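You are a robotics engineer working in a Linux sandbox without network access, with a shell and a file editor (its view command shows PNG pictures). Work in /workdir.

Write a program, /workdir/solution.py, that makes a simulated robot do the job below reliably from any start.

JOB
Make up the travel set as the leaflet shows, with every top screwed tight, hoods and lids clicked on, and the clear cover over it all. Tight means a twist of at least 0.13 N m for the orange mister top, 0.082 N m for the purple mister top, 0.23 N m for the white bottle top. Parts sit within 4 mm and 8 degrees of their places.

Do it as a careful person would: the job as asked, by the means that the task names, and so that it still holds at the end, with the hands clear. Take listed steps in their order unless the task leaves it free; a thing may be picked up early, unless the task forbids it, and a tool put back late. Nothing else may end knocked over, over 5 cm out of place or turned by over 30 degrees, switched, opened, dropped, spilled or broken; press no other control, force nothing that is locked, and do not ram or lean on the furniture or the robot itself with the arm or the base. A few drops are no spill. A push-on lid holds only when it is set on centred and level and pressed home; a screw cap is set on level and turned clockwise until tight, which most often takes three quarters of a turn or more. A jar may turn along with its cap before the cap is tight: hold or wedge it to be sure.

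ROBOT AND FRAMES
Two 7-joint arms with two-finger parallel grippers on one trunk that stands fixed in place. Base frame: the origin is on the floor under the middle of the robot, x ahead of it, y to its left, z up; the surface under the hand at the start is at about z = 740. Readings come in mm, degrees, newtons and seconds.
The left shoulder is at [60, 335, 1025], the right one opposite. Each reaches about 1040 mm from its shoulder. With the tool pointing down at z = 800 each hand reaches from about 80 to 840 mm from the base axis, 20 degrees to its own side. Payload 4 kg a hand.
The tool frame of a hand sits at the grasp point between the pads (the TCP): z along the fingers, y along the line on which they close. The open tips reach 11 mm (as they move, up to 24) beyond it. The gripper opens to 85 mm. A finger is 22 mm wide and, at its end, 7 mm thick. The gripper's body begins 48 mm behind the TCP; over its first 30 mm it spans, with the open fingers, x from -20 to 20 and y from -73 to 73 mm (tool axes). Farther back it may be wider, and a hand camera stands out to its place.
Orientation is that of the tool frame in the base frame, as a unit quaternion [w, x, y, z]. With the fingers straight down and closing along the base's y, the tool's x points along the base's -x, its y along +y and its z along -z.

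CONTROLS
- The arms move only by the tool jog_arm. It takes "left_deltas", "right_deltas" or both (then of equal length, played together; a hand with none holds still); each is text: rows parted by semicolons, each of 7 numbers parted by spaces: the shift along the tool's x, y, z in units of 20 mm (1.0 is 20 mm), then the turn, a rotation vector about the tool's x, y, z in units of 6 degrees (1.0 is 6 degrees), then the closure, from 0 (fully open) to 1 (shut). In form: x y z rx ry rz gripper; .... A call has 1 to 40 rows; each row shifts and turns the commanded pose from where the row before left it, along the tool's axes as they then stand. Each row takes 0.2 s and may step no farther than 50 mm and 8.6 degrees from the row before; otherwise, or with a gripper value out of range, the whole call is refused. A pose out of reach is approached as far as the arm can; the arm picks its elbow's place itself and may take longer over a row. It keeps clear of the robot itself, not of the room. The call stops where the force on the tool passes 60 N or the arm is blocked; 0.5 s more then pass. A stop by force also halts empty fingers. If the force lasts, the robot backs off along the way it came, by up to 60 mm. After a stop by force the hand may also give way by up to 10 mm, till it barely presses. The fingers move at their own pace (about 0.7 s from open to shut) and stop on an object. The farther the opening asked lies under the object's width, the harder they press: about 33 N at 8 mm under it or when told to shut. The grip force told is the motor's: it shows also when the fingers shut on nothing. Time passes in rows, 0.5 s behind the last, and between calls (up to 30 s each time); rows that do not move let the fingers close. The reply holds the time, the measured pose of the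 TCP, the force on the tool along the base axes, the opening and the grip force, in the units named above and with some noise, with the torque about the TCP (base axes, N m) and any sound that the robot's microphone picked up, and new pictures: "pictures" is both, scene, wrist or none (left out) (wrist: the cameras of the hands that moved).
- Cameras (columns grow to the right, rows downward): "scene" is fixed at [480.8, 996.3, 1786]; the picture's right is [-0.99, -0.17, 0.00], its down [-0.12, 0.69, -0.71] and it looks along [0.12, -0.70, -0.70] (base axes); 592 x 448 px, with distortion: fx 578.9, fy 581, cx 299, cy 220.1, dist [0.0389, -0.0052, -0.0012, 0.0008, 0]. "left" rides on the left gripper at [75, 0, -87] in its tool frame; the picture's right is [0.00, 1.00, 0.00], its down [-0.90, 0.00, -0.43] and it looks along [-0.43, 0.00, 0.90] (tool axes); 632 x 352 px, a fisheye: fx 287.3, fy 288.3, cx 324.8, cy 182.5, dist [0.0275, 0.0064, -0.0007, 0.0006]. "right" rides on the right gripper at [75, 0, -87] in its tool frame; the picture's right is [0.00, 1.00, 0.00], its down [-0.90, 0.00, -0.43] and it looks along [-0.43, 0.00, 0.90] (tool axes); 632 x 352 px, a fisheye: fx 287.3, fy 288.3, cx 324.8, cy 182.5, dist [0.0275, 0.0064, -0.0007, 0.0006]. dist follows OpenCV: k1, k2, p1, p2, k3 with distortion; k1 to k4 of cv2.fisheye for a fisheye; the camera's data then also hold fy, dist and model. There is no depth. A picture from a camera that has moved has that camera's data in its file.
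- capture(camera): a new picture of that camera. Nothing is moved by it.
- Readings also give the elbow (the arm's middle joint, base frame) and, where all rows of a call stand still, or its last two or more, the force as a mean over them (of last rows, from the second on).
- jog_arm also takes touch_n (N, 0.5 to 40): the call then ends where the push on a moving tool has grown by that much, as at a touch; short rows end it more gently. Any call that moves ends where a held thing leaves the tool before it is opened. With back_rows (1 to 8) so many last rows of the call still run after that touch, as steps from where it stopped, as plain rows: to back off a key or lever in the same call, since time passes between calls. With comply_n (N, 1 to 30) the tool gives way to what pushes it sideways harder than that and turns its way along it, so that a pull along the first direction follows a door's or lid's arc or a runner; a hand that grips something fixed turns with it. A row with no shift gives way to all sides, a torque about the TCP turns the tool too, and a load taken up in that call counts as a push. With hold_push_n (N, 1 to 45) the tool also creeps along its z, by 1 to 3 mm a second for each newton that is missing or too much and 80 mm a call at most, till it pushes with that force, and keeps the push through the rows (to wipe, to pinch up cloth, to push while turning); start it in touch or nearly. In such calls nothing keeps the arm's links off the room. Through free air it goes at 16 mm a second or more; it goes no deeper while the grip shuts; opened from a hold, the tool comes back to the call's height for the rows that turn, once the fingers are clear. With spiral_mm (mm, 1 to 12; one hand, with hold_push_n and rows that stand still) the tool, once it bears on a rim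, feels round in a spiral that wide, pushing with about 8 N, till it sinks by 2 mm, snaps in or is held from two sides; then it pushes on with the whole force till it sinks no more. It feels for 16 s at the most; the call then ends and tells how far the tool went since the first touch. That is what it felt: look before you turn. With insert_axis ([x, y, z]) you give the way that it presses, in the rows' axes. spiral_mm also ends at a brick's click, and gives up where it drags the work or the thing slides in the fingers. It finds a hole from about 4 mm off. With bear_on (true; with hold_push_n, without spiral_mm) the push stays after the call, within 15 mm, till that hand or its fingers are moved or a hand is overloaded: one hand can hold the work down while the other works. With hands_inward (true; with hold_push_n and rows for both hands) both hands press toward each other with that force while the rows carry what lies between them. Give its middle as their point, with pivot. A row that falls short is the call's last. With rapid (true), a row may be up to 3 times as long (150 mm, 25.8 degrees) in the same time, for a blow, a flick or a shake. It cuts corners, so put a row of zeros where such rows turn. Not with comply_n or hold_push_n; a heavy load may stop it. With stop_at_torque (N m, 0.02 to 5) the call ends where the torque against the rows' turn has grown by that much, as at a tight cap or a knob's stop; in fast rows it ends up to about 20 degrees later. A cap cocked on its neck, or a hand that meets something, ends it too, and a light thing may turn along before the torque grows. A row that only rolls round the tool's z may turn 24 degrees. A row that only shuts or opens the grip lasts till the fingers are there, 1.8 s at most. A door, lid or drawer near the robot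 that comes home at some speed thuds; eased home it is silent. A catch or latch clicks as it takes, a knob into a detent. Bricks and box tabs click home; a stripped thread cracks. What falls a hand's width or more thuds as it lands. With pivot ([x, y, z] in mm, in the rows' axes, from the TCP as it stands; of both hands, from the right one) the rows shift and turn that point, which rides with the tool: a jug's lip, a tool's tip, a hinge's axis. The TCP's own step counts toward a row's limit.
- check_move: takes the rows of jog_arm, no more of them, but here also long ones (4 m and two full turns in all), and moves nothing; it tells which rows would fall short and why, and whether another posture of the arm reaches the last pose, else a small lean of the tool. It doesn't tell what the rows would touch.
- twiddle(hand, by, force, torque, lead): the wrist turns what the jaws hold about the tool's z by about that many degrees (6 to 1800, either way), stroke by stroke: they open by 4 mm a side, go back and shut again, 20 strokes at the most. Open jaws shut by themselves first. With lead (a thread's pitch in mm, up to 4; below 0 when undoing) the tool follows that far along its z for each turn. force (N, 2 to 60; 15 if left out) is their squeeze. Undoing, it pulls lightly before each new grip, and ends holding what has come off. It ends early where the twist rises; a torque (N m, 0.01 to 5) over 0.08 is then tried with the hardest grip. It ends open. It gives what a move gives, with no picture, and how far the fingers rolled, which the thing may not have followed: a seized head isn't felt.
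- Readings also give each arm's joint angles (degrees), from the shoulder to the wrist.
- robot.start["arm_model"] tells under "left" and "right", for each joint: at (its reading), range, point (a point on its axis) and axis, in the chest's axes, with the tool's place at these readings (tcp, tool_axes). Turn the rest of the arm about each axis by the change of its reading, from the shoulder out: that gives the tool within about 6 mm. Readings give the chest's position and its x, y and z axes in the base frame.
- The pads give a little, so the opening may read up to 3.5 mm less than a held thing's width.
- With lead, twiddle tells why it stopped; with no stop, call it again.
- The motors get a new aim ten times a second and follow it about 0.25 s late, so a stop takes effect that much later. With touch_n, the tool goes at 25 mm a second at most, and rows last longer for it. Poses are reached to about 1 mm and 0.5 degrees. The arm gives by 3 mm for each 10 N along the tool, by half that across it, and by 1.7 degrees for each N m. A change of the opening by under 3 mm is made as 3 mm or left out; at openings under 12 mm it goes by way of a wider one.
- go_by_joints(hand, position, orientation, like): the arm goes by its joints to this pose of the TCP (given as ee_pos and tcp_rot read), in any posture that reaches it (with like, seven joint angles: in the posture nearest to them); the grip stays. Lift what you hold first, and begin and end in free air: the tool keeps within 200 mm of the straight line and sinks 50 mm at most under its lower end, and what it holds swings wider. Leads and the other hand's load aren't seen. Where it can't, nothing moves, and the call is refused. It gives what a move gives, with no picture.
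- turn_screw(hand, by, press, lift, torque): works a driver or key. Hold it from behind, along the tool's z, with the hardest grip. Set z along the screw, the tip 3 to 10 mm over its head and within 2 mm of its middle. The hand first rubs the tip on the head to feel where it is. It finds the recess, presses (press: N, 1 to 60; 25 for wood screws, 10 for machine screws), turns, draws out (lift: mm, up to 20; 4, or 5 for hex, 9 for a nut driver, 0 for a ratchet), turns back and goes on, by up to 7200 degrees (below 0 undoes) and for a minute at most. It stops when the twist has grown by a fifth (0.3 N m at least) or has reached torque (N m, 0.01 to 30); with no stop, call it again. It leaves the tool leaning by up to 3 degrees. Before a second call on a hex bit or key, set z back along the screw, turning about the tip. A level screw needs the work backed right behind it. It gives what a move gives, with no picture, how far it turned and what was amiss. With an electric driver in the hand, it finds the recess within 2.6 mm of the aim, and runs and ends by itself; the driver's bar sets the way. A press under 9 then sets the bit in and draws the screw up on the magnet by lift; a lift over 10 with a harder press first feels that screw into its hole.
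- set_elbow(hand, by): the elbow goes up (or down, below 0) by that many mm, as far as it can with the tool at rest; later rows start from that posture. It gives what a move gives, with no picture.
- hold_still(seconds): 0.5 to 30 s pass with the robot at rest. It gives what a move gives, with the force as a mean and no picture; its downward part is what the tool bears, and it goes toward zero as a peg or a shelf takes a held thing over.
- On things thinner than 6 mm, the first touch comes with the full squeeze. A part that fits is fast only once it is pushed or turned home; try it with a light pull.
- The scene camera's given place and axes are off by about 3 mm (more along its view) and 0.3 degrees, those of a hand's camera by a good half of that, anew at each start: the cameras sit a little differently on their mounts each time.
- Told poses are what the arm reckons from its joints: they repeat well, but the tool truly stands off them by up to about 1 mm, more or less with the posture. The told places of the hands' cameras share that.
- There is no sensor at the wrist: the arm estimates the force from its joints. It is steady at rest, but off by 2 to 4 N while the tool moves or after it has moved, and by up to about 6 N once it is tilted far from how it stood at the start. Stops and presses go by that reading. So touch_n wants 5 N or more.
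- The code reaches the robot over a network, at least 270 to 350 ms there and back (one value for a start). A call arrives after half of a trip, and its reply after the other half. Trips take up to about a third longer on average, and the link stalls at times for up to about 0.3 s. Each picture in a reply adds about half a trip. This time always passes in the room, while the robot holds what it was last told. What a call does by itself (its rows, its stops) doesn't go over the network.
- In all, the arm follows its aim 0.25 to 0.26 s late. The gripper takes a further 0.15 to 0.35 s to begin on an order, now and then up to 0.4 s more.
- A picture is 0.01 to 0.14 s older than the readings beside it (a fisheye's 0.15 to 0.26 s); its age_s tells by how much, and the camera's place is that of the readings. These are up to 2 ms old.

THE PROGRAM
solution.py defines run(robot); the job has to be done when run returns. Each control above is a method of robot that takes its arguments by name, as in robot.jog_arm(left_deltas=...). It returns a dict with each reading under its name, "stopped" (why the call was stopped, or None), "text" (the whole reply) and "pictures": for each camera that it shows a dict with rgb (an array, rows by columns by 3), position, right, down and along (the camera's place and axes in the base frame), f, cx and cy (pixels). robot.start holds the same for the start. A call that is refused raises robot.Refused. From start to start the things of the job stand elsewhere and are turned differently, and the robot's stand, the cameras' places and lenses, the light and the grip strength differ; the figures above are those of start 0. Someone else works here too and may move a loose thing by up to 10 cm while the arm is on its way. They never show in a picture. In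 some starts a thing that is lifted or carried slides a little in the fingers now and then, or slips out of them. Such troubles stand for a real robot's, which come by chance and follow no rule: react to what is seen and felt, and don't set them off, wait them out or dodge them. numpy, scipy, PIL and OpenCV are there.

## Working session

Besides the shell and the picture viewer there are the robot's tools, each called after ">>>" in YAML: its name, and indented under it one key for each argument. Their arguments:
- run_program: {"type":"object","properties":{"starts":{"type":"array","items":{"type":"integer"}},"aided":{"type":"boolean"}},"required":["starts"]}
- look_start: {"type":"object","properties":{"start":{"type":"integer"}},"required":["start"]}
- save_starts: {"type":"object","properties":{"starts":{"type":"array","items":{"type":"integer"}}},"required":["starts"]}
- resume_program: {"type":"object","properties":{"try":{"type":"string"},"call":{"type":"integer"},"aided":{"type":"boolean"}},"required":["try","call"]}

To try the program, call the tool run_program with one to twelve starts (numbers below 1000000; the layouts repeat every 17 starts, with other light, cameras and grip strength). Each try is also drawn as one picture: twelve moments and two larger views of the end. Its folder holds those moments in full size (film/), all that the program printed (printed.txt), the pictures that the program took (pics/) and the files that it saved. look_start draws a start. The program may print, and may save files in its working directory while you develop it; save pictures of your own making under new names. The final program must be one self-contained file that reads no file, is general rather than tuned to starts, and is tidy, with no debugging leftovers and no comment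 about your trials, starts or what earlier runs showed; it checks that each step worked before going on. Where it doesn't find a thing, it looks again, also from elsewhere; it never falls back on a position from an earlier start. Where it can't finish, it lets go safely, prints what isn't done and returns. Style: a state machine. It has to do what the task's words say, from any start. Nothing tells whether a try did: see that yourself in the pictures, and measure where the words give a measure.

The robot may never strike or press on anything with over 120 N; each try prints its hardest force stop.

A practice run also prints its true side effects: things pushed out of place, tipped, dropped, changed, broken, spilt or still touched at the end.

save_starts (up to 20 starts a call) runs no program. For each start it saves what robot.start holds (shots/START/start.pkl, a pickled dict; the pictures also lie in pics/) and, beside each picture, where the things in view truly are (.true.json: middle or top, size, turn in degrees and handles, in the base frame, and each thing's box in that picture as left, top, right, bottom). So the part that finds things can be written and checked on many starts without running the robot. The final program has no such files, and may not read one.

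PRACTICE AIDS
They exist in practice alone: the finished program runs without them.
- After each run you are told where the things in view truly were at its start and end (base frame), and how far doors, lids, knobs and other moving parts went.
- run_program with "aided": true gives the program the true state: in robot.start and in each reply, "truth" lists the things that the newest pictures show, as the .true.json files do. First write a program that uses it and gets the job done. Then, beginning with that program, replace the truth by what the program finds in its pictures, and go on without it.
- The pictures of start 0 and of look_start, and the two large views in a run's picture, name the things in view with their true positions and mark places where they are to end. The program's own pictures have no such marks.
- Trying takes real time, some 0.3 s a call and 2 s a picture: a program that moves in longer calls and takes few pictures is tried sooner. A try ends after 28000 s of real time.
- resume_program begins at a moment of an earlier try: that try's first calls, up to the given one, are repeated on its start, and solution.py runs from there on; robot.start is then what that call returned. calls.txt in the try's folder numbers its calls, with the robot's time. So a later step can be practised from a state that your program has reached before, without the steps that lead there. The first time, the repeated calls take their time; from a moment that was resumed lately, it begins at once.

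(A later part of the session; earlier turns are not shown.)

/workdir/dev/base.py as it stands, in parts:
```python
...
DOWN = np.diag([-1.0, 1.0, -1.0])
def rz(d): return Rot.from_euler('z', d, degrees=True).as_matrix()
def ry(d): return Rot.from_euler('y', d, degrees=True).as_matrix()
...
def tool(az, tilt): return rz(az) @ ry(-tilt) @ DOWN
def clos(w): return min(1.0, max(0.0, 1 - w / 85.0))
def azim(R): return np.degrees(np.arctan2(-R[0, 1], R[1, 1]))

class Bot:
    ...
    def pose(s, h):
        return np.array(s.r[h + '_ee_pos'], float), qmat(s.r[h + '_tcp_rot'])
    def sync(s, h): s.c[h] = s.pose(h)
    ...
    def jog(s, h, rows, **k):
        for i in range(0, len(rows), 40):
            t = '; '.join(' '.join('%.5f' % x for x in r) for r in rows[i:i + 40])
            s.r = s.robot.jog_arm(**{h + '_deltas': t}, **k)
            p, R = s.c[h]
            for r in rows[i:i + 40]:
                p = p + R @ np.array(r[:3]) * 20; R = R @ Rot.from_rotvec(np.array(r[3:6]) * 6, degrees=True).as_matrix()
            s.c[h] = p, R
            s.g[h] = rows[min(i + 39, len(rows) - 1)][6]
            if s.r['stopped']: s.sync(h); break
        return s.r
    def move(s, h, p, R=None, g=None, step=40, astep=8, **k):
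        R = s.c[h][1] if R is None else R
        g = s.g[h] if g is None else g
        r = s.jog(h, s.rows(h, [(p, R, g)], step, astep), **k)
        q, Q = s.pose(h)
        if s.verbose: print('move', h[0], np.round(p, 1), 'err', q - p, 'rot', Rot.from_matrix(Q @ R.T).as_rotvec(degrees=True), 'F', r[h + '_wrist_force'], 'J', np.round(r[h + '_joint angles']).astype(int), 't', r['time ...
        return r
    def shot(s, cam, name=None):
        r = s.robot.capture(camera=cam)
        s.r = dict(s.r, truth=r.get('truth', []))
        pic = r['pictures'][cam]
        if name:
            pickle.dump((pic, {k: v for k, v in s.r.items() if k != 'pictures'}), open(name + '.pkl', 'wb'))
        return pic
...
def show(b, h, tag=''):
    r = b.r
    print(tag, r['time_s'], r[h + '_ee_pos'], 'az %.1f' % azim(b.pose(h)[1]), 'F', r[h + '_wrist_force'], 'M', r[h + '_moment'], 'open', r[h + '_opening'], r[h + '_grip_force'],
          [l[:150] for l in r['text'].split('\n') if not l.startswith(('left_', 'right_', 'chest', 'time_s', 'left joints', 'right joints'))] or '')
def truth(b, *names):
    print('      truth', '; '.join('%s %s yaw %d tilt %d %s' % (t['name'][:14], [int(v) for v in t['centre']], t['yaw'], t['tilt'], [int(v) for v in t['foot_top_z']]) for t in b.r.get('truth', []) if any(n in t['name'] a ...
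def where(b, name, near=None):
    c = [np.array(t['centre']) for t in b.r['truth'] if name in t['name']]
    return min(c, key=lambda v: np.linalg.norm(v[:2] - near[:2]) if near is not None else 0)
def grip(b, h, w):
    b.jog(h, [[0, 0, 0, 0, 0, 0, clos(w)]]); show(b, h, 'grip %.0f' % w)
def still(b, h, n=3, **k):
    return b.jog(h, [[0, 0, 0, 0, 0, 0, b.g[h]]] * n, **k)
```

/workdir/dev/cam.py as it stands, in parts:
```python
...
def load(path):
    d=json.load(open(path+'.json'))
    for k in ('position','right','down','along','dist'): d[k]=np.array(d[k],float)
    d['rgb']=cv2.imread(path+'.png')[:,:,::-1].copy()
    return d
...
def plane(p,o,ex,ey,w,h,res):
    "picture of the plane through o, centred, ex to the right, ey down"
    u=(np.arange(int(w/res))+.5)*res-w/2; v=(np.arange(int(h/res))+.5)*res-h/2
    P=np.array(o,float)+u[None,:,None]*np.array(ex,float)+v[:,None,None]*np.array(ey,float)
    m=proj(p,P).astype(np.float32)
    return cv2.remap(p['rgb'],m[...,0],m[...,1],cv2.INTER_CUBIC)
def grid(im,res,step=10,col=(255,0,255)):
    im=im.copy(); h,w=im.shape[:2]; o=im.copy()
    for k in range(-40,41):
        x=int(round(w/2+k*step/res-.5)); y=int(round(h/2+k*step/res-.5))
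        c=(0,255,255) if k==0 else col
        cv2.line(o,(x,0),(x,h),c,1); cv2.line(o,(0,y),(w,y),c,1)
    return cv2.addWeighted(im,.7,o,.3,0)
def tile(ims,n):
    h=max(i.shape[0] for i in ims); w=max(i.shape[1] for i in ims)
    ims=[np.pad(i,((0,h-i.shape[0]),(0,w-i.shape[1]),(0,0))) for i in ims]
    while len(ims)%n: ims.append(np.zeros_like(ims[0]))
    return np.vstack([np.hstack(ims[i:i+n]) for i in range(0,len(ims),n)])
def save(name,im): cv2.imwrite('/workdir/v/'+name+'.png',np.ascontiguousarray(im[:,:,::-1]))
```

```bash
cd /workdir; python3 - <<'E'
import sys; sys.path.insert(0,'/workdir/dev')
from cam import *
def L(n): return pickle.load(open(f'/workdir/runs/007_start9/{n}.pkl','rb'))[0]
up=lambda p:cv2.resize(p['rgb'][100:,220:430][::-1,::-1],None,fx=2.5,fy=2.5,interpolation=cv2.INTER_CUBIC)
save('a',tile([up(L(n)) for n in ['a0','a1','a2']],3))
E
```

```text
(no output)
```

View /workdir/v/a.png

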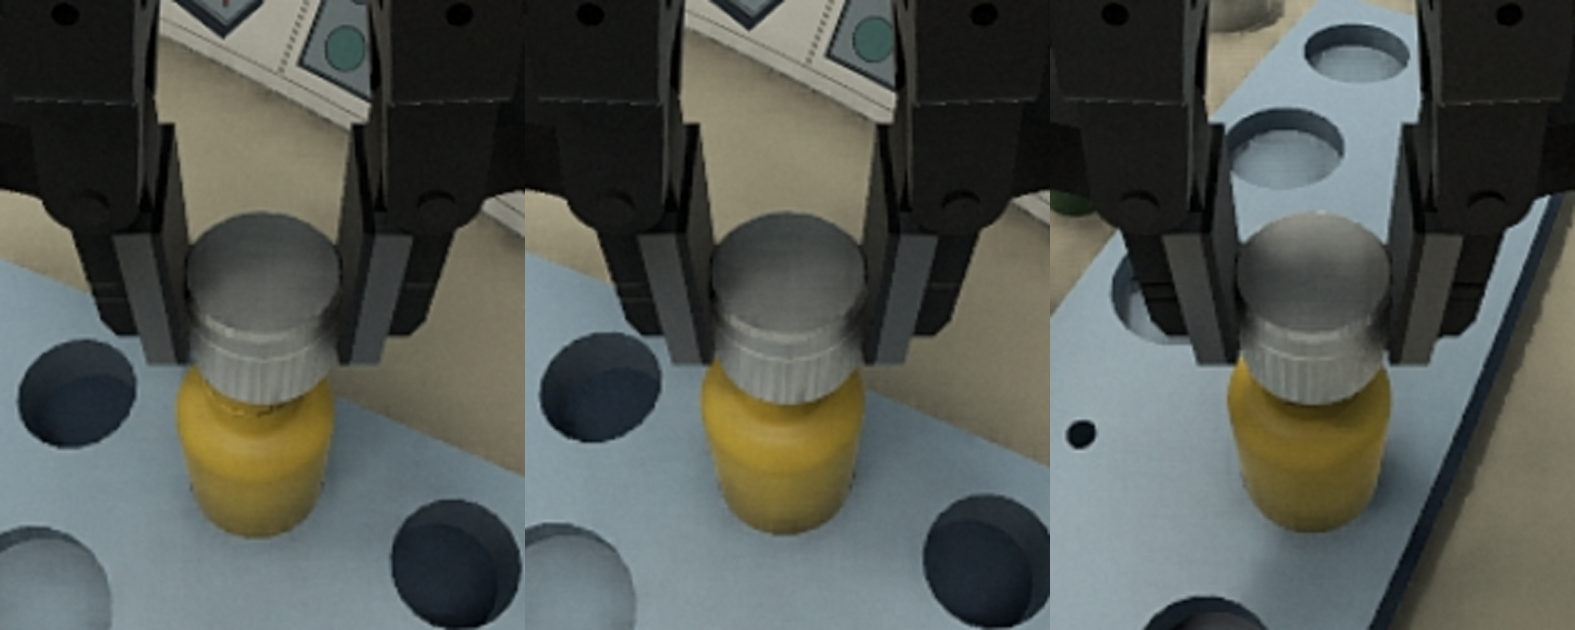

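```bash
cd /workdir; cat >> dev/base.py <<'E'
def settle(b, h, p, R, tol=0.4, n=5):
    v, b.verbose = b.verbose, False
    b.move(h, p, R)
    for i in range(n):
        q, Q = b.pose(h); e = np.array(p) - q; er = Rot.from_matrix(R @ Q.T).as_rotvec()
        if np.linalg.norm(e[:2]) < tol and np.degrees(np.linalg.norm(er)) < .3: break
        b.move(h, b.c[h][0] + .7 * e, Rot.from_rotvec(.7 * er).as_matrix() @ b.c[h][1])
    b.verbose = v
    print('settle', i, b.pose(h)[0] - p)
def down(b, h, d, **k): return b.move(h, b.c[h][0] - [0, 0, d], **k)
E
cat > dev/e6.py <<'E'
def run(robot):
    b = Bot(robot); h = 'right'; b.g[h] = clos(20)
    w = np.array([697.5, -34.3, 0])
    settle(b, h, w + [0, 0, 869], tool(25, 0))
    r = still(b, h, 1, pictures='wrist'); p = r['pictures'][h]; q, R = b.pose(h); print(R.T @ (p['position'] - q))
    b.shot(h, 'a0'); truth(b, 'yellow', 'case')
    down(b, h, 25, step=2, touch_n=6); show(b, h, 'touch'); b.shot(h, 'a1'); truth(b, 'yellow', 'case')
    for i in range(14):
        b.jog(h, [[0, 0, 0, 0, 0, 1.25, b.g[h]]] * 3, hold_push_n=6); show(b, h, 'turn'); truth(b, 'yellow')
    b.shot(h, 'a2')
    r = still(b, h, 1, pictures='wrist'); p = r['pictures'][h]; q, R = b.pose(h); print(R.T @ (p['position'] - q))
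E
cat dev/base.py dev/e6.py > solution.py
```

```text
(no output)
```

>>> resume_program:
  try: "007_start9"
  call: 37
  aided: true

```text
start 9: the program ran to its end; ended at 89 s after 26 calls; force stops 0; side effects: kit bottle0 cap is still touched; picture: runs/008_start9/film.png
truly, at the start (base frame, mm): travel case middle [668.0, 26.0, 755.0], turned -91.0 degrees; mister bottle middle [646.0, -170.0, 785.0], turned -99.0 degrees; mister bottle middle [616.0, -245.0, 785.0], turned -86.0 degrees; green squeeze bottle middle [558.0, 48.0, 783.0], turned -82.0 degrees; yellow squeeze bottle middle [532.0, -99.0, 783.0], turned -85.0 degrees; pink squeeze bottle middle [559.0, -31.0, 783.0], turned -91.0 degrees; cream pot middle [550.0, 185.0, 755.0], turned -72.0 degrees; cream pot middle [539.0, 109.0, 755.0], turned -99.0 degrees; travel funnel middle [565.0, 286.0, 767.0], turned -87.0 degrees; dropper middle [764.0, -387.0, 788.0], turned -80.0 degrees; cream spatula middle [756.0, -337.0, 785.0], turned -80.0 degrees; case cover middle [777.0, 405.0, 806.0], turned 8.0 degrees; orange mister top middle [745.0, -273.0, 803.0], turned -80.0 degrees; orange mister hood middle [661.0, -281.0, 752.0], turned -84.0 degrees; purple mister top middle [735.0, -219.0, 803.0], turned -80.0 degrees; purple mister hood middle [645.0, -357.0, 752.0], turned -89.0 degrees
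truly, at the end (base frame, mm): travel case middle [668.0, 26.0, 755.0], turned -91.0 degrees; mister bottle middle [646.0, -170.0, 785.0], turned -99.0 degrees; mister bottle middle [616.0, -245.0, 785.0], turned -86.0 degrees; green squeeze bottle middle [558.0, 48.0, 783.0], turned -82.0 degrees; yellow squeeze bottle middle [699.0, -34.0, 791.0], turned -103.0 degrees; pink squeeze bottle middle [559.0, -31.0, 783.0], turned -91.0 degrees; cream pot middle [550.0, 185.0, 755.0], turned -72.0 degrees; cream pot middle [539.0, 109.0, 755.0], turned -99.0 degrees; travel funnel middle [565.0, 286.0, 767.0], turned -87.0 degrees; dropper middle [764.0, -387.0, 788.0], turned -80.0 degrees; cream spatula middle [756.0, -337.0, 785.0], turned -80.0 degrees; case cover middle [777.0, 405.0, 806.0], turned 8.0 degrees; orange mister top middle [745.0, -273.0, 803.0], turned -80.0 degrees; orange mister hood middle [661.0, -281.0, 752.0], turned -84.0 degrees; purple mister top middle [735.0, -219.0, 803.0], turned -80.0 degrees; purple mister hood middle [645.0, -357.0, 752.0], turned -89.0 degrees
s "]
      truth travel case [668, 26, 755] yaw -91 tilt 0 [740, 770]; yellow squeeze [698, -34, 791] yaw -85 tilt 0 [748, 834]
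turn 69.2 [698.0, -34.1, 855.8] az 2.6 F [-1.3, -0.1, 6.1] M [-0.06, -0.32, 0.16] open 26.9 35.6 
      truth yellow squeeze [699, -34, 791] yaw -91 tilt 0 [748, 834]
turn 70.6 [698.4, -34.1, 855.4] az -20.0 F [-0.8, 0.9, 6.0] M [-0.13, -0.1, 0.05] open 26.9 36.0 
      truth yellow squeeze [699, -34, 791] yaw -91 tilt 0 [748, 834]
turn 72.0 [698.6, -34.0, 855.2] az -42.3 F [-0.3, 1.1, 6.7] M [-0.17, -0.08, 0.01] open 26.9 35.6 
      truth yellow squeeze [699, -34, 791] yaw -92 tilt 0 [748, 834]
turn 73.4 [698.6, -34.0, 855.1] az -65.3 F [-0.8, 1.4, 5.0] M [-0.17, -0.22, 0.01] open 26.9 36.1 
      truth yellow squeeze [699, -34, 791] yaw -93 tilt 0 [748, 834]
turn 74.7 [698.6, -34.0, 854.9] az -87.9 F [0.5, 0.7, 6.0] M [0.01, -0.09, 0.0] open 26.9 36.0 
      truth yellow squeeze [699, -34, 791] yaw -94 tilt 0 [748, 834]
turn 76.1 [698.4, -33.9, 855.0] az -110.1 F [0.2, 0.0, 5.0] M [-0.16, 0.11, -0.03] open 26.9 35.9 
      truth yellow squeeze [698, -34, 791] yaw -95 tilt 0 [748, 834]
turn 77.5 [698.4, -34.0, 854.8] az -132.5 F [0.6, -0.7, 5.3] M [-0.03, -0.12, 0.15] open 26.9 36.5 
      truth yellow squeeze [698, -34, 791] yaw -96 tilt 0 [748, 834]
turn 78.9 [698.8, -34.2, 854.6] az -155.3 F [-1.4, -1.2, 7.7] M [0.03, -0.24, 0.01] open 26.9 36.2 
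      truth yellow squeeze [698, -34, 791] yaw -97 tilt 0 [748, 834]
turn 80.2 [698.4, -34.0, 854.4] az -177.8 F [-0.3, 0.9, 5.1] M [-0.12, -0.27, 0.03] open 26.9 36.2 
      truth yellow squeeze [698, -34, 791] yaw -98 tilt 0 [748, 834]
turn 81.6 [698.5, -34.0, 854.2] az 160.1 F [-3.7, -0.4, 5.6] M [-0.23, -0.4, 0.11] open 26.9 35.7 
      truth yellow squeeze [698, -34, 791] yaw -99 tilt 0 [748, 834]
turn 83.0 [698.4, -34.1, 854.0] az 137.5 F [-1.2, -0.5, 5.5] M [0.05, -0.17, 0.02] open 26.9 36.7 
      truth yellow squeeze [698, -34, 791] yaw -100 tilt 0 [748, 834]
turn 84.4 [698.6, -34.1, 853.7] az 114.9 F [-0.6, 2.1, 7.0] M [-0.24, -0.11, 0.01] open 26.9 35.8 
      truth yellow squeeze [699, -33, 791] yaw -101 tilt 0 [748, 834]
turn 85.8 [698.4, -33.9, 853.5] az 92.4 F [-0.4, 0.3, 5.2] M [-0.11, -0.11, 0.05] open 26.9 35.9 
      truth yellow squeeze [699, -33, 791] yaw -102 tilt 0 [748, 834]
turn 87.2 [698.4, -34.1, 853.4] az 69.8 F [0.6, -0.1, 5.0] M [0.15, 0.2, 0.18] open 26.9 35.8 
      truth yellow squeeze [699, -33, 791] yaw -103 tilt 0 [748, 834]
[ 74.9    0.96 -86.46]
```

```bash
cd /workdir; d=$(ls -d runs/* | tail -1); head -12 $d/printed.txt | cut -c1-250
```

```text
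settle 4 [-0.9 -0.1 -0.1]
[ 75.43   0.59 -86.28]
      truth travel case [668, 26, 755] yaw -91 tilt 0 [740, 770]; yellow squeeze [697, -35, 791] yaw -85 tilt 0 [748, 834]
move r [697.6 -34.9 844.2] err [ 0.23  0.66 11.99] rot [ 0.09  0.15 -0.06] F [-1.8, 1.5, -0.3] J [ 17  72 -45  25  42  90 170] t 67.4 stopped in row 11 (right hand): the force on the tool changed by as mu
touch 67.4 [697.8, -34.2, 856.2] az 24.7 F [-1.8, 1.5, -0.3] M [-0.25, -0.32, 0.19] open 26.9 35.9 ["stopped in row 11 (right hand): the force on the tool changed by as much as was asked; the commanded pose now lies on the row's line, as far along as
      truth travel case [668, 26, 755] yaw -91 tilt 0 [740, 770]; yellow squeeze [698, -34, 791] yaw -85 tilt 0 [748, 834]
turn 69.2 [698.0, -34.1, 855.8] az 2.6 F [-1.3, -0.1, 6.1] M [-0.06, -0.32, 0.16] open 26.9 35.6 
      truth yellow squeeze [699, -34, 791] yaw -91 tilt 0 [748, 834]
turn 70.6 [698.4, -34.1, 855.4] az -20.0 F [-0.8, 0.9, 6.0] M [-0.13, -0.1, 0.05] open 26.9 36.0 
      truth yellow squeeze [699, -34, 791] yaw -91 tilt 0 [748, 834]
turn 72.0 [698.6, -34.0, 855.2] az -42.3 F [-0.3, 1.1, 6.7] M [-0.17, -0.08, 0.01] open 26.9 35.6 
      truth yellow squeeze [699, -34, 791] yaw -92 tilt 0 [748, 834]
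```

```bash
cd /workdir; cat > dev/e7.py <<'E'
def back(b, h, w, wg, az=25):
    z = b.pose(h)[0][2]
    grip(b, h, w)
    a = azim(b.pose(h)[1]); d = (az - a) % 360
    n = math.ceil(d / 23)
    b.jog(h, [[0, 0, 0, 0, 0, -d / n / 6, b.g[h]]] * n); b.sync(h); show(b, h, 'back')
    grip(b, h, wg)
def line(b, h, tag):
    r = b.r; t = [t for t in r['truth'] if 'yellow' in t['name']][0]
    print(tag, 'z', r[h + '_ee_pos'][2], 'az %.0f' % azim(b.pose(h)[1]), 'F', r[h + '_wrist_force'], 'M', r[h + '_moment'], 'bottle', t['yaw'], t['tilt'], (r['stopped'] or '')[:100])
def run(robot):
    b = Bot(robot); h = 'right'; b.g[h] = clos(20)
    back(b, h, 38, 20)
    for i in range(13):
        b.jog(h, [[0, 0, 0, 0, 0, 1.25, b.g[h]]] * 3, hold_push_n=6); line(b, h, 'p6')
    back(b, h, 38, 20)
    for f in (10, 10, 15, 15, 20, 20, 25, 25, 30, 30, 40, 40, 40):
        b.jog(h, [[0, 0, 0, 0, 0, 1.25, b.g[h]]] * 3, hold_push_n=f); line(b, h, 'p%d' % f)
    b.shot(h, 'a2')
E
cat dev/base.py dev/e7.py > solution.py
```

```text
(no output)
```

>>> resume_program:
  try: "008_start9"
  call: 63
  aided: true

```text
start 9: the program ran to its end; ended at 146 s after 33 calls; force stops 0; side effects: kit bottle0 cap is still touched; picture: runs/009_start9/film.png
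truly, at the start (base frame, mm): travel case middle [668.0, 26.0, 755.0], turned -91.0 degrees; mister bottle middle [646.0, -170.0, 785.0], turned -99.0 degrees; mister bottle middle [616.0, -245.0, 785.0], turned -86.0 degrees; green squeeze bottle middle [558.0, 48.0, 783.0], turned -82.0 degrees; yellow squeeze bottle middle [532.0, -99.0, 783.0], turned -85.0 degrees; pink squeeze bottle middle [559.0, -31.0, 783.0], turned -91.0 degrees; cream pot middle [550.0, 185.0, 755.0], turned -72.0 degrees; cream pot middle [539.0, 109.0, 755.0], turned -99.0 degrees; travel funnel middle [565.0, 286.0, 767.0], turned -87.0 degrees; dropper middle [764.0, -387.0, 788.0], turned -80.0 degrees; cream spatula middle [756.0, -337.0, 785.0], turned -80.0 degrees; case cover middle [777.0, 405.0, 806.0], turned 8.0 degrees; orange mister top middle [745.0, -273.0, 803.0], turned -80.0 degrees; orange mister hood middle [661.0, -281.0, 752.0], turned -84.0 degrees; purple mister top middle [735.0, -219.0, 803.0], turned -80.0 degrees; purple mister hood middle [645.0, -357.0, 752.0], turned -89.0 degrees
truly, at the end (base frame, mm): travel case middle [668.0, 26.0, 755.0], turned -91.0 degrees; mister bottle middle [646.0, -170.0, 785.0], turned -99.0 degrees; mister bottle middle [616.0, -245.0, 785.0], turned -86.0 degrees; green squeeze bottle middle [558.0, 48.0, 783.0], turned -82.0 degrees; yellow squeeze bottle middle [700.0, -33.0, 790.0], turned -173.0 degrees; pink squeeze bottle middle [559.0, -31.0, 783.0], turned -91.0 degrees; cream pot middle [550.0, 185.0, 755.0], turned -72.0 degrees; cream pot middle [539.0, 109.0, 755.0], turned -99.0 degrees; travel funnel middle [565.0, 286.0, 767.0], turned -87.0 degrees; dropper middle [764.0, -387.0, 788.0], turned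 -80.0 degrees; cream spatula middle [756.0, -337.0, 785.0], turned -80.0 degrees; case cover middle [777.0, 405.0, 806.0], turned 8.0 degrees; orange mister top middle [745.0, -273.0, 803.0], turned -80.0 degrees; orange mister hood middle [661.0, -281.0, 752.0], turned -84.0 degrees; purple mister top middle [735.0, -219.0, 803.0], turned -80.0 degrees; purple mister hood middle [645.0, -357.0, 752.0], turned -89.0 degrees
.8 [698.3, -34.9, 847.6] az 25.4 F [-1.1, 0.3, -1.0] M [0.11, -0.11, 0.09] open 38.1 0.1 
grip 20 99.1 [698.0, -34.4, 848.7] az 25.2 F [-1.6, 0.9, 0.8] M [-0.07, -0.19, 0.05] open 26.9 36.0 
p6 z 848.3 az 3 F [-2.1, 0.2, 5.1] M [-0.15, -0.24, 0.07] bottle -108.0 0 
p6 z 848.1 az -19 F [-0.3, 0.3, 7.0] M [-0.05, -0.05, 0.08] bottle -109.0 0 
p6 z 847.9 az -42 F [-2.7, 2.1, 5.5] M [-0.26, -0.44, 0.11] bottle -110.0 0 
p6 z 847.4 az -64 F [-1.4, 0.6, 6.6] M [0.1, -0.08, 0.1] bottle -111.0 0 
p6 z 847.2 az -87 F [-1.0, 0.3, 2.0] M [0.13, -0.22, 0.04] bottle -112.0 1 
p6 z 846.9 az -110 F [-0.7, 0.2, 8.1] M [0.02, -0.31, 0.06] bottle -113.0 1 
p6 z 847.0 az -132 F [-1.0, 1.0, 5.9] M [-0.16, -0.25, 0.07] bottle -132.0 0 
p6 z 847.2 az -155 F [-0.9, -0.6, 6.5] M [-0.19, -0.38, 0.11] bottle -154.0 0 
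p6 z 847.2 az -177 F [-1.4, -1.4, 5.4] M [0.02, -0.2, 0.15] bottle -177.0 0 
p6 z 847.1 az 160 F [-1.4, -0.9, 6.9] M [-0.03, -0.33, 0.03] bottle 161.0 0 
p6 z 847.2 az 138 F [0.9, 0.5, 5.6] M [-0.02, 0.03, 0.02] bottle 139.0 0 
p6 z 847.1 az 115 F [-0.2, -0.7, 5.8] M [0.07, -0.06, 0.13] bottle 116.0 0 
p6 z 847.1 az 93 F [-1.3, -1.2, 4.7] M [0.01, -0.05, 0.11] bottle 94.0 0 
grip 38 119.5 [698.1, -34.9, 847.0] az 92.8 F [0.0, -0.5, -1.7] M [0.06, -0.14, 0.09] open 38.1 0.2 
back 125.4 [697.7, -34.2, 842.8] az 25.2 F [-0.8, -0.4, -1.6] M [0.08, -0.23, 0.07] open 38.1 0.0 
grip 20 127.5 [697.7, -34.0, 842.9] az 25.0 F [-0.4, -0.2, -1.4] M [0.06, -0.17, 0.07] open 26.4 36.5 
p10 z 842.7 az 3 F [0.2, -0.2, 9.5] M [0.07, -0.39, -0.07] bottle 73.0 0 
p10 z 842.7 az -20 F [-1.3, 0.9, 10.6] M [-0.33, -0.05, 0.0] bottle 51.0 0 
p15 z 842.6 az -42 F [-1.1, -0.3, 13.6] M [-0.18, -0.09, -0.02] bottle 33.0 0 
p15 z 842.6 az -65 F [-2.0, 0.5, 15.1] M [-0.08, -0.15, 0.0] bottle 11.0 0 
p20 z 842.5 az -87 F [-3.6, -0.6, 20.3] M [-0.23, 0.07, 0.04] bottle -5.0 0 
p20 z 842.5 az -110 F [-3.0, -1.3, 21.6] M [-0.05, 0.05, 0.08] bottle -27.0 1 
p25 z 842.3 az -132 F [-2.7, -1.8, 21.0] M [-0.12, -0.07, 0.15] bottle -48.0 0 
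p25 z 842.2 az -155 F [-4.9, -3.0, 26.0] M [-0.06, 0.11, 0.15] bottle -62.0 0 
p30 z 842.1 az -177 F [-5.3, -3.1, 29.3] M [-0.19, 0.28, 0.34] bottle -84.0 0 
p30 z 842.1 az 160 F [-6.2, -1.1, 28.6] M [-0.2, -0.06, 0.25] bottle -107.0 0 
p40 z 841.9 az 138 F [-9.1, -4.3, 37.8] M [-0.32, 0.05, 0.18] bottle -128.0 1 
p40 z 842.1 az 115 F [-10.3, -5.6, 41.3] M [-0.27, 0.18, 0.17] bottle -150.0 1 
p40 z 842.0 az 93 F [-9.7, -5.4, 40.0] M [-0.34, 0.26, 0.45] bottle -173.0 1
```

```bash
cd /workdir; d=$(ls -d runs/* | tail -1); head -14 $d/printed.txt | cut -c1-250
```

```text
grip 38 90.6 [698.3, -34.5, 853.7] az 69.6 F [0.9, -1.1, -0.9] M [0.2, 0.03, 0.12] open 38.1 0.0 
back 96.8 [698.3, -34.9, 847.6] az 25.4 F [-1.1, 0.3, -1.0] M [0.11, -0.11, 0.09] open 38.1 0.1 
grip 20 99.1 [698.0, -34.4, 848.7] az 25.2 F [-1.6, 0.9, 0.8] M [-0.07, -0.19, 0.05] open 26.9 36.0 
p6 z 848.3 az 3 F [-2.1, 0.2, 5.1] M [-0.15, -0.24, 0.07] bottle -108.0 0 
p6 z 848.1 az -19 F [-0.3, 0.3, 7.0] M [-0.05, -0.05, 0.08] bottle -109.0 0 
p6 z 847.9 az -42 F [-2.7, 2.1, 5.5] M [-0.26, -0.44, 0.11] bottle -110.0 0 
p6 z 847.4 az -64 F [-1.4, 0.6, 6.6] M [0.1, -0.08, 0.1] bottle -111.0 0 
p6 z 847.2 az -87 F [-1.0, 0.3, 2.0] M [0.13, -0.22, 0.04] bottle -112.0 1 
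p6 z 846.9 az -110 F [-0.7, 0.2, 8.1] M [0.02, -0.31, 0.06] bottle -113.0 1 
p6 z 847.0 az -132 F [-1.0, 1.0, 5.9] M [-0.16, -0.25, 0.07] bottle -132.0 0 
p6 z 847.2 az -155 F [-0.9, -0.6, 6.5] M [-0.19, -0.38, 0.11] bottle -154.0 0 
p6 z 847.2 az -177 F [-1.4, -1.4, 5.4] M [0.02, -0.2, 0.15] bottle -177.0 0 
p6 z 847.1 az 160 F [-1.4, -0.9, 6.9] M [-0.03, -0.33, 0.03] bottle 161.0 0 
p6 z 847.2 az 138 F [0.9, 0.5, 5.6] M [-0.02, 0.03, 0.02] bottle 139.0 0 
```

```bash
cd /workdir; cat > dev/e8.py <<'E'
def run(robot):
    b = Bot(robot)
    b.move('left', [500, 420, 1050], tool(-20, 0), g=clos(36))
    b.move('right', [480, -100, 960], tool(0, 0), g=clos(36))
    b.move('left', [480, 230, 1020], tool(-90, 60), astep=7)
    b.shot('left', 'a0'); print(b.r['right_ee_pos'])
    b.move('right', [480, -100, 960], tool(-90, 0))
    b.shot('left', 'a1')
    b.move('left', [500, 420, 1050], tool(-20, 0))
    b.move('right', [480, -200, 1000], tool(0, 0))
    # pinch the web between two front wells and slide the case
    c = where(b, 'travel case'); yaw = [t['yaw'] for t in b.r['truth'] if t['name'] == 'travel case'][0]
    ex = rz(yaw) @ [1, 0, 0]; ey = rz(yaw) @ [0, 1, 0]
    p = c + ex * -12.5 - ey * 30.5; R = tool(yaw + 90, 20); p[2] = 765; p = p - R[:, 2] * 21
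    h = 'left'
    b.move(h, p + [0, 0, 130], R, g=clos(48)); b.move(h, p + [0, 0, 15]); b.move(h, p, step=4, touch_n=8); b.shot(h, 'a2')
    grip(b, h, 20)
    b.move(h, p + [30, 60, 0], step=8); show(b, h); truth(b, 'travel case')
    b.move(h, p + [70, 0, 0], step=8); show(b, h); truth(b, 'travel case')
    grip(b, h, 48); down(b, h, -100)
E
cat dev/base.py dev/e8.py > solution.py
```

```text
(no output)
```

>>> run_program:
  starts: [9]
  aided: true

```text
start 9: the program ran to its end; ended at 39 s after 17 calls; force stops 1, the hardest at 93 N; side effects: none; picture: runs/010_start9/film.png
truly, at the start (base frame, mm): travel case middle [668.0, 26.0, 755.0], turned -91.0 degrees; mister bottle middle [646.0, -170.0, 785.0], turned -99.0 degrees; mister bottle middle [616.0, -245.0, 785.0], turned -86.0 degrees; green squeeze bottle middle [558.0, 48.0, 783.0], turned -82.0 degrees; yellow squeeze bottle middle [532.0, -99.0, 783.0], turned -85.0 degrees; pink squeeze bottle middle [559.0, -31.0, 783.0], turned -91.0 degrees; cream pot middle [550.0, 185.0, 755.0], turned -72.0 degrees; cream pot middle [539.0, 109.0, 755.0], turned -99.0 degrees; travel funnel middle [565.0, 286.0, 767.0], turned -87.0 degrees; dropper middle [764.0, -387.0, 788.0], turned -80.0 degrees; cream spatula middle [756.0, -337.0, 785.0], turned -80.0 degrees; case cover middle [777.0, 405.0, 806.0], turned 8.0 degrees; orange mister top middle [745.0, -273.0, 803.0], turned -80.0 degrees; orange mister hood middle [661.0, -281.0, 752.0], turned -84.0 degrees; purple mister top middle [735.0, -219.0, 803.0], turned -80.0 degrees; purple mister hood middle [645.0, -357.0, 752.0], turned -89.0 degrees
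truly, at the end (base frame, mm): travel case middle [699.0, -103.0, 755.0], turned -92.0 degrees; mister bottle middle [646.0, -274.0, 785.0], turned -137.0 degrees; mister bottle middle [609.0, -260.0, 785.0], turned -104.0 degrees; green squeeze bottle middle [558.0, 48.0, 783.0], turned -82.0 degrees; yellow squeeze bottle middle [532.0, -99.0, 783.0], turned -85.0 degrees; pink squeeze bottle middle [559.0, -31.0, 783.0], turned -91.0 degrees; cream pot middle [550.0, 185.0, 755.0], turned -72.0 degrees; cream pot middle [539.0, 109.0, 755.0], turned -99.0 degrees; travel funnel middle [565.0, 286.0, 767.0], turned -87.0 degrees; dropper middle [766.0, -459.0, 789.0], turned -84.0 degrees; cream spatula middle [762.0, -407.0, 785.0], turned -86.0 degrees; case cover middle [777.0, 405.0, 806.0], turned 8.0 degrees; orange mister top middle [757.0, -341.0, 803.0], turned -86.0 degrees; orange mister hood middle [664.0, -294.0, 752.0], turned -67.0 degrees; purple mister top middle [752.0, -286.0, 803.0], turned -85.0 degrees; purple mister hood middle [645.0, -357.0, 752.0], turned -89.0 degrees
move l [ 500  420 1050] err [-0.6  0.9 -0.1] rot [-0.02 -0.11 -0.15] F [-1.2, 0.7, 0.5] J [-53  42 -82  80  41  92 175] t 2.1 
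move r [ 480 -100  960] err [-0.4 -0.2  0.1] rot [-0.11  0.11 -0.11] F [-0.6, -0.3, 0.7] J [ -1  36 -50  86  28  71 127] t 4.2 
move l [ 480  230 1020] err [ 5.2 55.6  8.5] rot [15.58 10.76 18.81] F [-1.5, 0.3, -1.2] J [ -35  100 -160  101   75  118  176] t 7.0 
[479.7, -100.4, 960.2]
move r [ 480 -100  960] err [-0.1 -0.3  0.2] rot [ 0.08 -0.24  0.16] F [0.2, 0.3, -0.5] J [ 11  30 -27  87  14  67  49] t 10.6 
move l [ 500  420 1050] err [-45.6  38.7  59.9] rot [15.45 11.02 18.78] F [-0.2, 0.2, 3.4] J [-44  41 -81  69  48 118 158] t 14.2 
move r [ 480 -200 1000] err [-0.6 -0.3  0. ] rot [0.11 0.23 0.11] F [-0.3, 0.9, -0.8] J [-16  29 -52  89  23  74 142] t 17.4 
move l [630.5  39.2 914.7] err [ 27.26 150.34 -61.13] rot [15.46 10.92 19.07] F [0.5, 0.9, 1.1] J [  2  64 -56  62  67  87 112] t 21.2 
move l [630.5  39.2 799.7] err [  7.46 173.14 -28.23] rot [12.98  9.36 18.98] F [-0.6, 4.8, 3.8] J [ -4  66 -54  76  72  75 102] t 23.4 stopped in row 3 (left hand): the force on the tool passed its limit a
move l [630.5  39.2 784.7] err [  6.96 170.04 -12.43] rot [ 0.32 -0.15  0.59] F [0.1, 4.0, 2.3] J [ -3  66 -53  76  71  75 101] t 25.0 stopped in row 4 (left hand): the force on the tool changed by as much
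grip 20 28.0 [637.1, 206.2, 770.9] az 17.4 F [0.1, 0.4, 1.6] M [-0.16, 0.04, 0.16] open 20.4 0.0 ['stops so far: 1, the hardest at 93 N']
move l [660.5  99.2 784.7] err [-1.24 -2.26  1.17] rot [-0.2   0.04 -0.48] F [0.3, 1.8, 3.7] J [ 12  71 -53  56  68  83 105] t 31.7 
 31.7 [659.3, 96.9, 785.9] az 17.3 F [0.3, 1.8, 3.7] M [-0.09, 0.11, 0.03] open 22.4 0.0 ['stops so far: 1, the hardest at 93 N']
      truth travel case [677, -49, 755] yaw -90 tilt 0 [740, 770]
move l [700.5  39.2 784.7] err [-1.84  0.24  2.67] rot [ 0.33  0.18 -0.06] F [-2.1, 5.9, 6.8] J [ 24  79 -50  28  68  90 118] t 35.2 
 35.2 [698.7, 39.4, 787.4] az 17.8 F [-2.1, 5.9, 6.8] M [-0.03, 0.18, -0.04] open 19.2 4.1 ['stops so far: 1, the hardest at 93 N']
      truth travel case [699, -103, 755] yaw -92 tilt 0 [740, 770]
grip 48 37.6 [698.7, 39.9, 789.1] az 17.4 F [1.0, 1.6, 2.9] M [-0.17, 0.13, 0.1] open 50.3 0.1 ['stops so far: 1, the hardest at 93 N']
move l [700.5  39.2 884.7] err [-2.64 -2.66 -0.33] rot [-0.22  0.28 -0.56] F [0.7, 1.2, 1.1] J [ 27  74 -49  18  65  99 126] t 39.2
```

```bash
cd /workdir; d=$(ls -d runs/* | tail -1); head -8 $d/printed.txt | cut -c1-250; python3 - $d <<'E'
import sys; sys.path.insert(0,'/workdir/dev')
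from cam import *
def L(n): return pickle.load(open(f'/workdir/{sys.argv[1]}/{n}.pkl','rb'))[0]
br=lambda m:(255*(m/255)**.5).astype(np.uint8)
save('a',tile([grid(br(plane(L(n),[480,-100,1060],[-1,0,0],[0,0,-1],280,300,.4)),.4,20) for n in ['a0','a1']],2))
E
```

```text
move l [ 500  420 1050] err [-0.6  0.9 -0.1] rot [-0.02 -0.11 -0.15] F [-1.2, 0.7, 0.5] J [-53  42 -82  80  41  92 175] t 2.1 
move r [ 480 -100  960] err [-0.4 -0.2  0.1] rot [-0.11  0.11 -0.11] F [-0.6, -0.3, 0.7] J [ -1  36 -50  86  28  71 127] t 4.2 
move l [ 480  230 1020] err [ 5.2 55.6  8.5] rot [15.58 10.76 18.81] F [-1.5, 0.3, -1.2] J [ -35  100 -160  101   75  118  176] t 7.0 
[479.7, -100.4, 960.2]
move r [ 480 -100  960] err [-0.1 -0.3  0.2] rot [ 0.08 -0.24  0.16] F [0.2, 0.3, -0.5] J [ 11  30 -27  87  14  67  49] t 10.6 
move l [ 500  420 1050] err [-45.6  38.7  59.9] rot [15.45 11.02 18.78] F [-0.2, 0.2, 3.4] J [-44  41 -81  69  48 118 158] t 14.2 
move r [ 480 -200 1000] err [-0.6 -0.3  0. ] rot [0.11 0.23 0.11] F [-0.3, 0.9, -0.8] J [-16  29 -52  89  23  74 142] t 17.4 
move l [630.5  39.2 914.7] err [ 27.26 150.34 -61.13] rot [15.46 10.92 19.07] F [0.5, 0.9, 1.1] J [  2  64 -56  62  67  87 112] t 21.2 
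```

View /workdir/v/a.png

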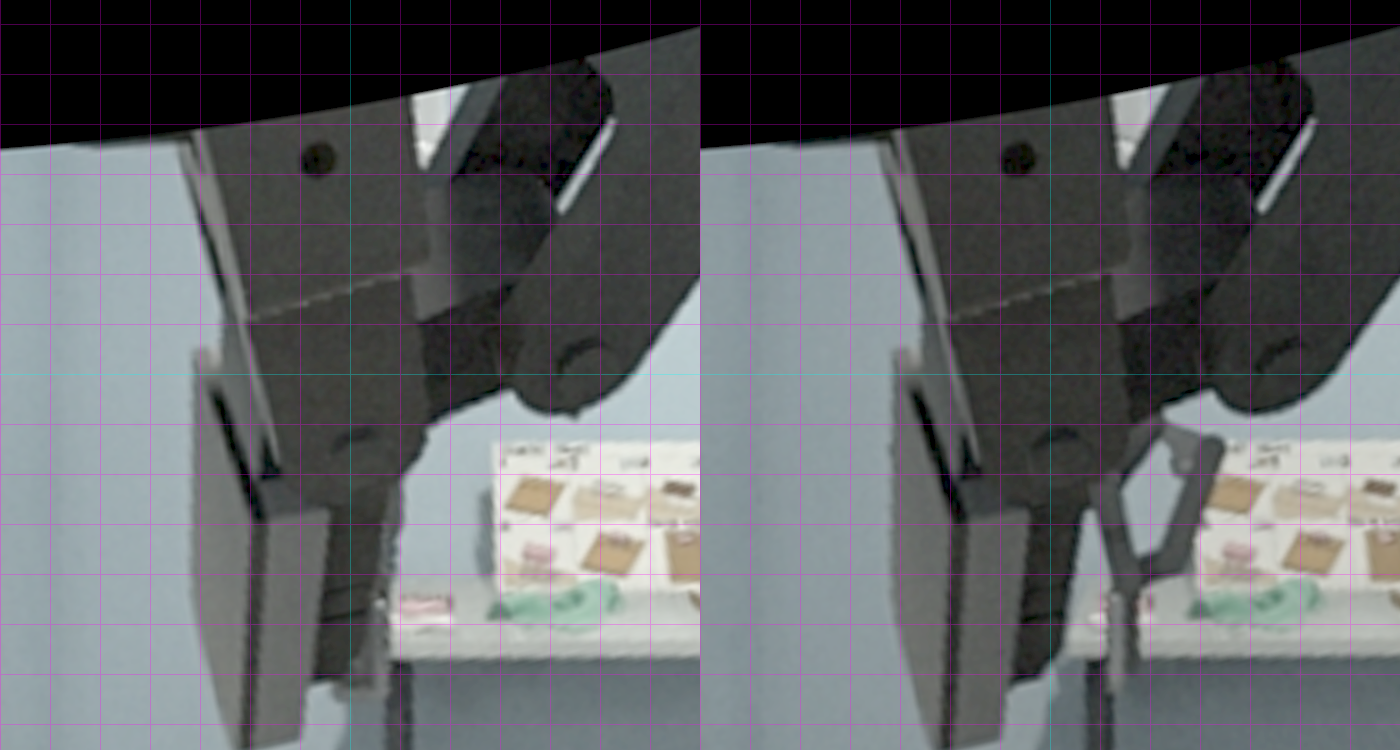

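```bash
cd /workdir; python3 - <<'E'
s=open('dev/base.py').read()
s=s.replace("            if s.r['stopped']: s.sync(h); break\n","""            if s.r['stopped']: s.sync(h); break
            if np.linalg.norm(s.pose(h)[0] - p) > 4 and not k:
                print('   !! short by', s.pose(h)[0] - p, [l[:200] for l in s.r['text'].split('\\n') if not l.startswith(('left_', 'right_', 'chest', 'time_s', 'left joints', 'right joints'))]); s.sync(h)
""")
s+='''
def top(az, tilt): return rz(az) @ ry(-tilt) @ rz(180) @ DOWN
def flip(b, h, g=None):
    s = 1 if h == 'left' else -1
    a = azim(b.pose(h)[1]); d = (s * (180 - a)) % 360
    n = math.ceil(d / 23)
    b.jog(h, [[0, 0, 0, 0, 0, -s * d / n / 6, b.g[h] if g is None else g]] * n)
def case(b):
    t = [t for t in b.r['truth'] if t['name'] == 'travel case'][0]
    return lambda u, v, z=0: np.array([t['centre'][0], t['centre'][1], z]) + rz(t['yaw']) @ [u, v, 0]
'''
open('dev/base.py','w').write(s)
E
cat > dev/e9.py <<'E'
def run(robot):
    b = Bot(robot); h = 'right'
    b.jog(h, [[0, 0, 0, 0, 0, 0, clos(40)]]); b.sync(h)
    down(b, h, -60); b.sync(h); down(b, h, -10); b.sync(h)
    b.move(h, [560, -250, 960], top(0, 0))
    flip(b, 'left', clos(48))
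    b.move('left', [560, 50, 1000], top(-90, 60))
    b.shot('left', 'a0'); print(b.r['right_ee_pos'])
    b.move(h, [560, -250, 960], top(-90, 0)); b.shot('left', 'a1')
    b.move(h, [560, -300, 960], top(0, 0))
    h = 'left'; C = case(b)
    for name, u in (('green', 0), ('pink', 120)):
        p = where(b, name); p[2] = 797
        R = top(-25, 25); off = -R[:, 2] * 10
        b.move(h, p + off + [0, 0, 110], R, g=clos(48)); b.move(h, p + off, step=15); grip(b, h, 29)
        b.move(h, p + off + [0, 0, 105], step=20)
        q = C(u, 31, 797)
        b.move(h, q + off + [0, 0, 105]); b.move(h, q + off + [0, 0, 36], step=20); b.shot(h, name)
        down(b, h, 35, step=3, touch_n=6); truth(b, name, 'travel case')
        grip(b, h, 44); down(b, h, -90); truth(b, name, 'travel case')
    q = where(b, 'yellow'); q[2] = 797
    R = top(-10, 75)
    b.move(h, q + [-110, 20, 110], top(-10, 40)); b.move(h, q + [-110, 20, 70], R)
    b.move(h, q - R[:, 2] * 70); b.shot(h, 'h0'); b.move(h, q - R[:, 2] * 10, step=10, touch_n=8); b.shot(h, 'h1')
    grip(b, h, 28); truth(b, 'squeeze', 'travel case')
    h = 'right'
    q = where(b, 'yellow')
    b.move(h, [q[0], q[1], 920], top(20, 0), g=clos(40)); b.move(h, [q[0], q[1], 851], step=10, touch_n=8); show(b, h)
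    b.shot(h, 'h2'); b.shot('scene', 's'); b.shot('left', 'h3')
E
cat dev/base.py dev/e9.py > solution.py
```

```text
(no output)
```

>>> resume_program:
  try: "008_start9"
  call: 63
  aided: true

```text
start 9: the program ran to its end; ended at 168 s after 42 calls; force stops 0; side effects: kit bottle1 is still touched; picture: runs/011_start9/film.png
truly, at the start (base frame, mm): travel case middle [668.0, 26.0, 755.0], turned -91.0 degrees; mister bottle middle [646.0, -170.0, 785.0], turned -99.0 degrees; mister bottle middle [616.0, -245.0, 785.0], turned -86.0 degrees; green squeeze bottle middle [558.0, 48.0, 783.0], turned -82.0 degrees; yellow squeeze bottle middle [532.0, -99.0, 783.0], turned -85.0 degrees; pink squeeze bottle middle [559.0, -31.0, 783.0], turned -91.0 degrees; cream pot middle [550.0, 185.0, 755.0], turned -72.0 degrees; cream pot middle [539.0, 109.0, 755.0], turned -99.0 degrees; travel funnel middle [565.0, 286.0, 767.0], turned -87.0 degrees; dropper middle [764.0, -387.0, 788.0], turned -80.0 degrees; cream spatula middle [756.0, -337.0, 785.0], turned -80.0 degrees; case cover middle [777.0, 405.0, 806.0], turned 8.0 degrees; orange mister top middle [745.0, -273.0, 803.0], turned -80.0 degrees; orange mister hood middle [661.0, -281.0, 752.0], turned -84.0 degrees; purple mister top middle [735.0, -219.0, 803.0], turned -80.0 degrees; purple mister hood middle [645.0, -357.0, 752.0], turned -89.0 degrees
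truly, at the end (base frame, mm): travel case middle [668.0, 27.0, 755.0], turned -91.0 degrees; mister bottle middle [646.0, -170.0, 785.0], turned -99.0 degrees; mister bottle middle [616.0, -245.0, 785.0], turned -86.0 degrees; green squeeze bottle middle [700.0, 27.0, 791.0], turned -82.0 degrees; yellow squeeze bottle middle [700.0, -32.0, 791.0], turned -103.0 degrees; pink squeeze bottle middle [698.0, -93.0, 791.0], turned -92.0 degrees; cream pot middle [550.0, 185.0, 755.0], turned -72.0 degrees; cream pot middle [539.0, 109.0, 755.0], turned -99.0 degrees; travel funnel middle [565.0, 286.0, 767.0], turned -87.0 degrees; dropper middle [764.0, -387.0, 788.0], turned -80.0 degrees; cream spatula middle [756.0, -337.0, 785.0], turned -80.0 degrees; case cover middle [777.0, 405.0, 806.0], turned 8.0 degrees; orange mister top middle [745.0, -273.0, 803.0], turned -80.0 degrees; orange mister hood middle [661.0, -281.0, 752.0], turned -84.0 degrees; purple mister top middle [735.0, -219.0, 803.0], turned -80.0 degrees; purple mister hood middle [645.0, -357.0, 752.0], turned -89.0 degrees
[0.5, 0.7, -1.3] J [ 74  57  60 100 -78  40  47] t 134.2 
grip 29 136.1 [555.5, -30.0, 805.0] az 155.0 F [0.4, 0.7, -1.5] M [-0.13, -0.01, 0.02] open 35.5 36.4 
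move l [555.2 -29.2 911.1] err [-0.27 -1.49 -0.66] rot [ 0.18 -0.24 -0.03] F [0.0, 0.3, -1.8] J [ 78  50  71  95 -64  51  35] t 138.0 
move l [693.1 -92.7 911.1] err [ 0.23  0.64 -1.66] rot [ 0.25 -0.02 -0.15] F [0.0, 0.3, -1.0] J [ 59  64  68  56 -63  64  19] t 139.6 
move l [693.1 -92.7 842.1] err [-0.07 -0.66  0.04] rot [-0.07 -0.18  0.04] F [0.1, 0.3, 0.2] J [ 60  68  65  62 -68  57  23] t 141.2 
move l [693.1 -92.7 807.1] err [ 0.53 -1.36 22.64] rot [-0.02 -0.08 -0.08] F [-0.1, -0.1, 1.2] J [ 59  68  64  62 -68  56  23] t 144.0 stopped in row 8 (left hand): the force on the tool changed by as much
      truth travel case [668, 26, 755] yaw -91 tilt 0 [740, 770]; pink squeeze b [698, -95, 808] yaw -91 tilt 0 [765, 851]
grip 44 145.4 [693.8, -92.9, 829.3] az 155.1 F [-0.2, 0.0, -0.8] M [0.16, -0.22, 0.05] open 44.4 0.0 
move l [693.6 -94.1 919.7] err [-0.5  1.5 -0.4] rot [ 0.19 -0.04  0.16] F [-0.5, 0.6, -1.7] J [ 59  63  67  56 -62  64  18] t 146.8 
      truth travel case [668, 26, 755] yaw -91 tilt 0 [740, 770]; pink squeeze b [697, -94, 791] yaw -92 tilt 0 [748, 834]
move l [589. -14. 907.] err [-1.5  0.5 -0.8] rot [-0.14 -0.02  0.3 ] F [-0.1, 0.4, -1.3] J [ 84  53  71 104 -77  30  31] t 148.7 
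move l [589. -14. 867.] err [-0.8  0.3 -0.3] rot [-0.01 -0.07  0.02] F [1.8, 0.2, -2.6] J [ 100  103   88  121 -158   37   59] t 151.4 
move l [632.4 -22.3 815.1] err [-0.31 -0.04  0.48] rot [ 0.06 -0.08 -0.07] F [2.7, 0.4, -3.9] J [  95  110   87  112 -163   33   56] t 153.4 
move l [689.5 -32.3 799.6] err [ 0.11  1.12 -0.79] rot [ 0.16  0.07 -0.  ] F [2.5, 1.1, -3.7] J [  87  110   88  102 -164   30   56] t 157.7 
grip 28 160.1 [689.3, -32.6, 799.3] az 169.8 F [2.5, -1.6, -3.4] M [-0.1, -0.48, -0.17] open 35.5 36.6 
      truth travel case [668, 27, 755] yaw -91 tilt 0 [740, 770]; green squeeze  [700, 27, 791] yaw -82 tilt 0 [748, 834]; yellow squeeze [700, -33, 791] yaw -103 tilt 1 [748, 834]; pink squeeze b [698, -93, 791] yaw -92 tilt 0 [748, 834]
move r [700. -33. 920.] err [ 0.  -0.2 -0.1] rot [ 0.11  0.02 -0.19] F [-0.9, 1.1, -0.7] J [ 24  72 -22   4  22 104  -6] t 162.9 
move r [700. -33. 851.] err [ 0.3  0.2 -1.3] rot [-0.02  0.11 -0.08] F [0.0, -0.5, 0.7] J [ 21  70 -22  24  21  88 -10] t 166.5 
 166.5 [700.3, -32.8, 849.7] az -160.1 F [0.0, -0.5, 0.7] M [-0.01, -0.15, 0.28] open 40.0 0.1
```

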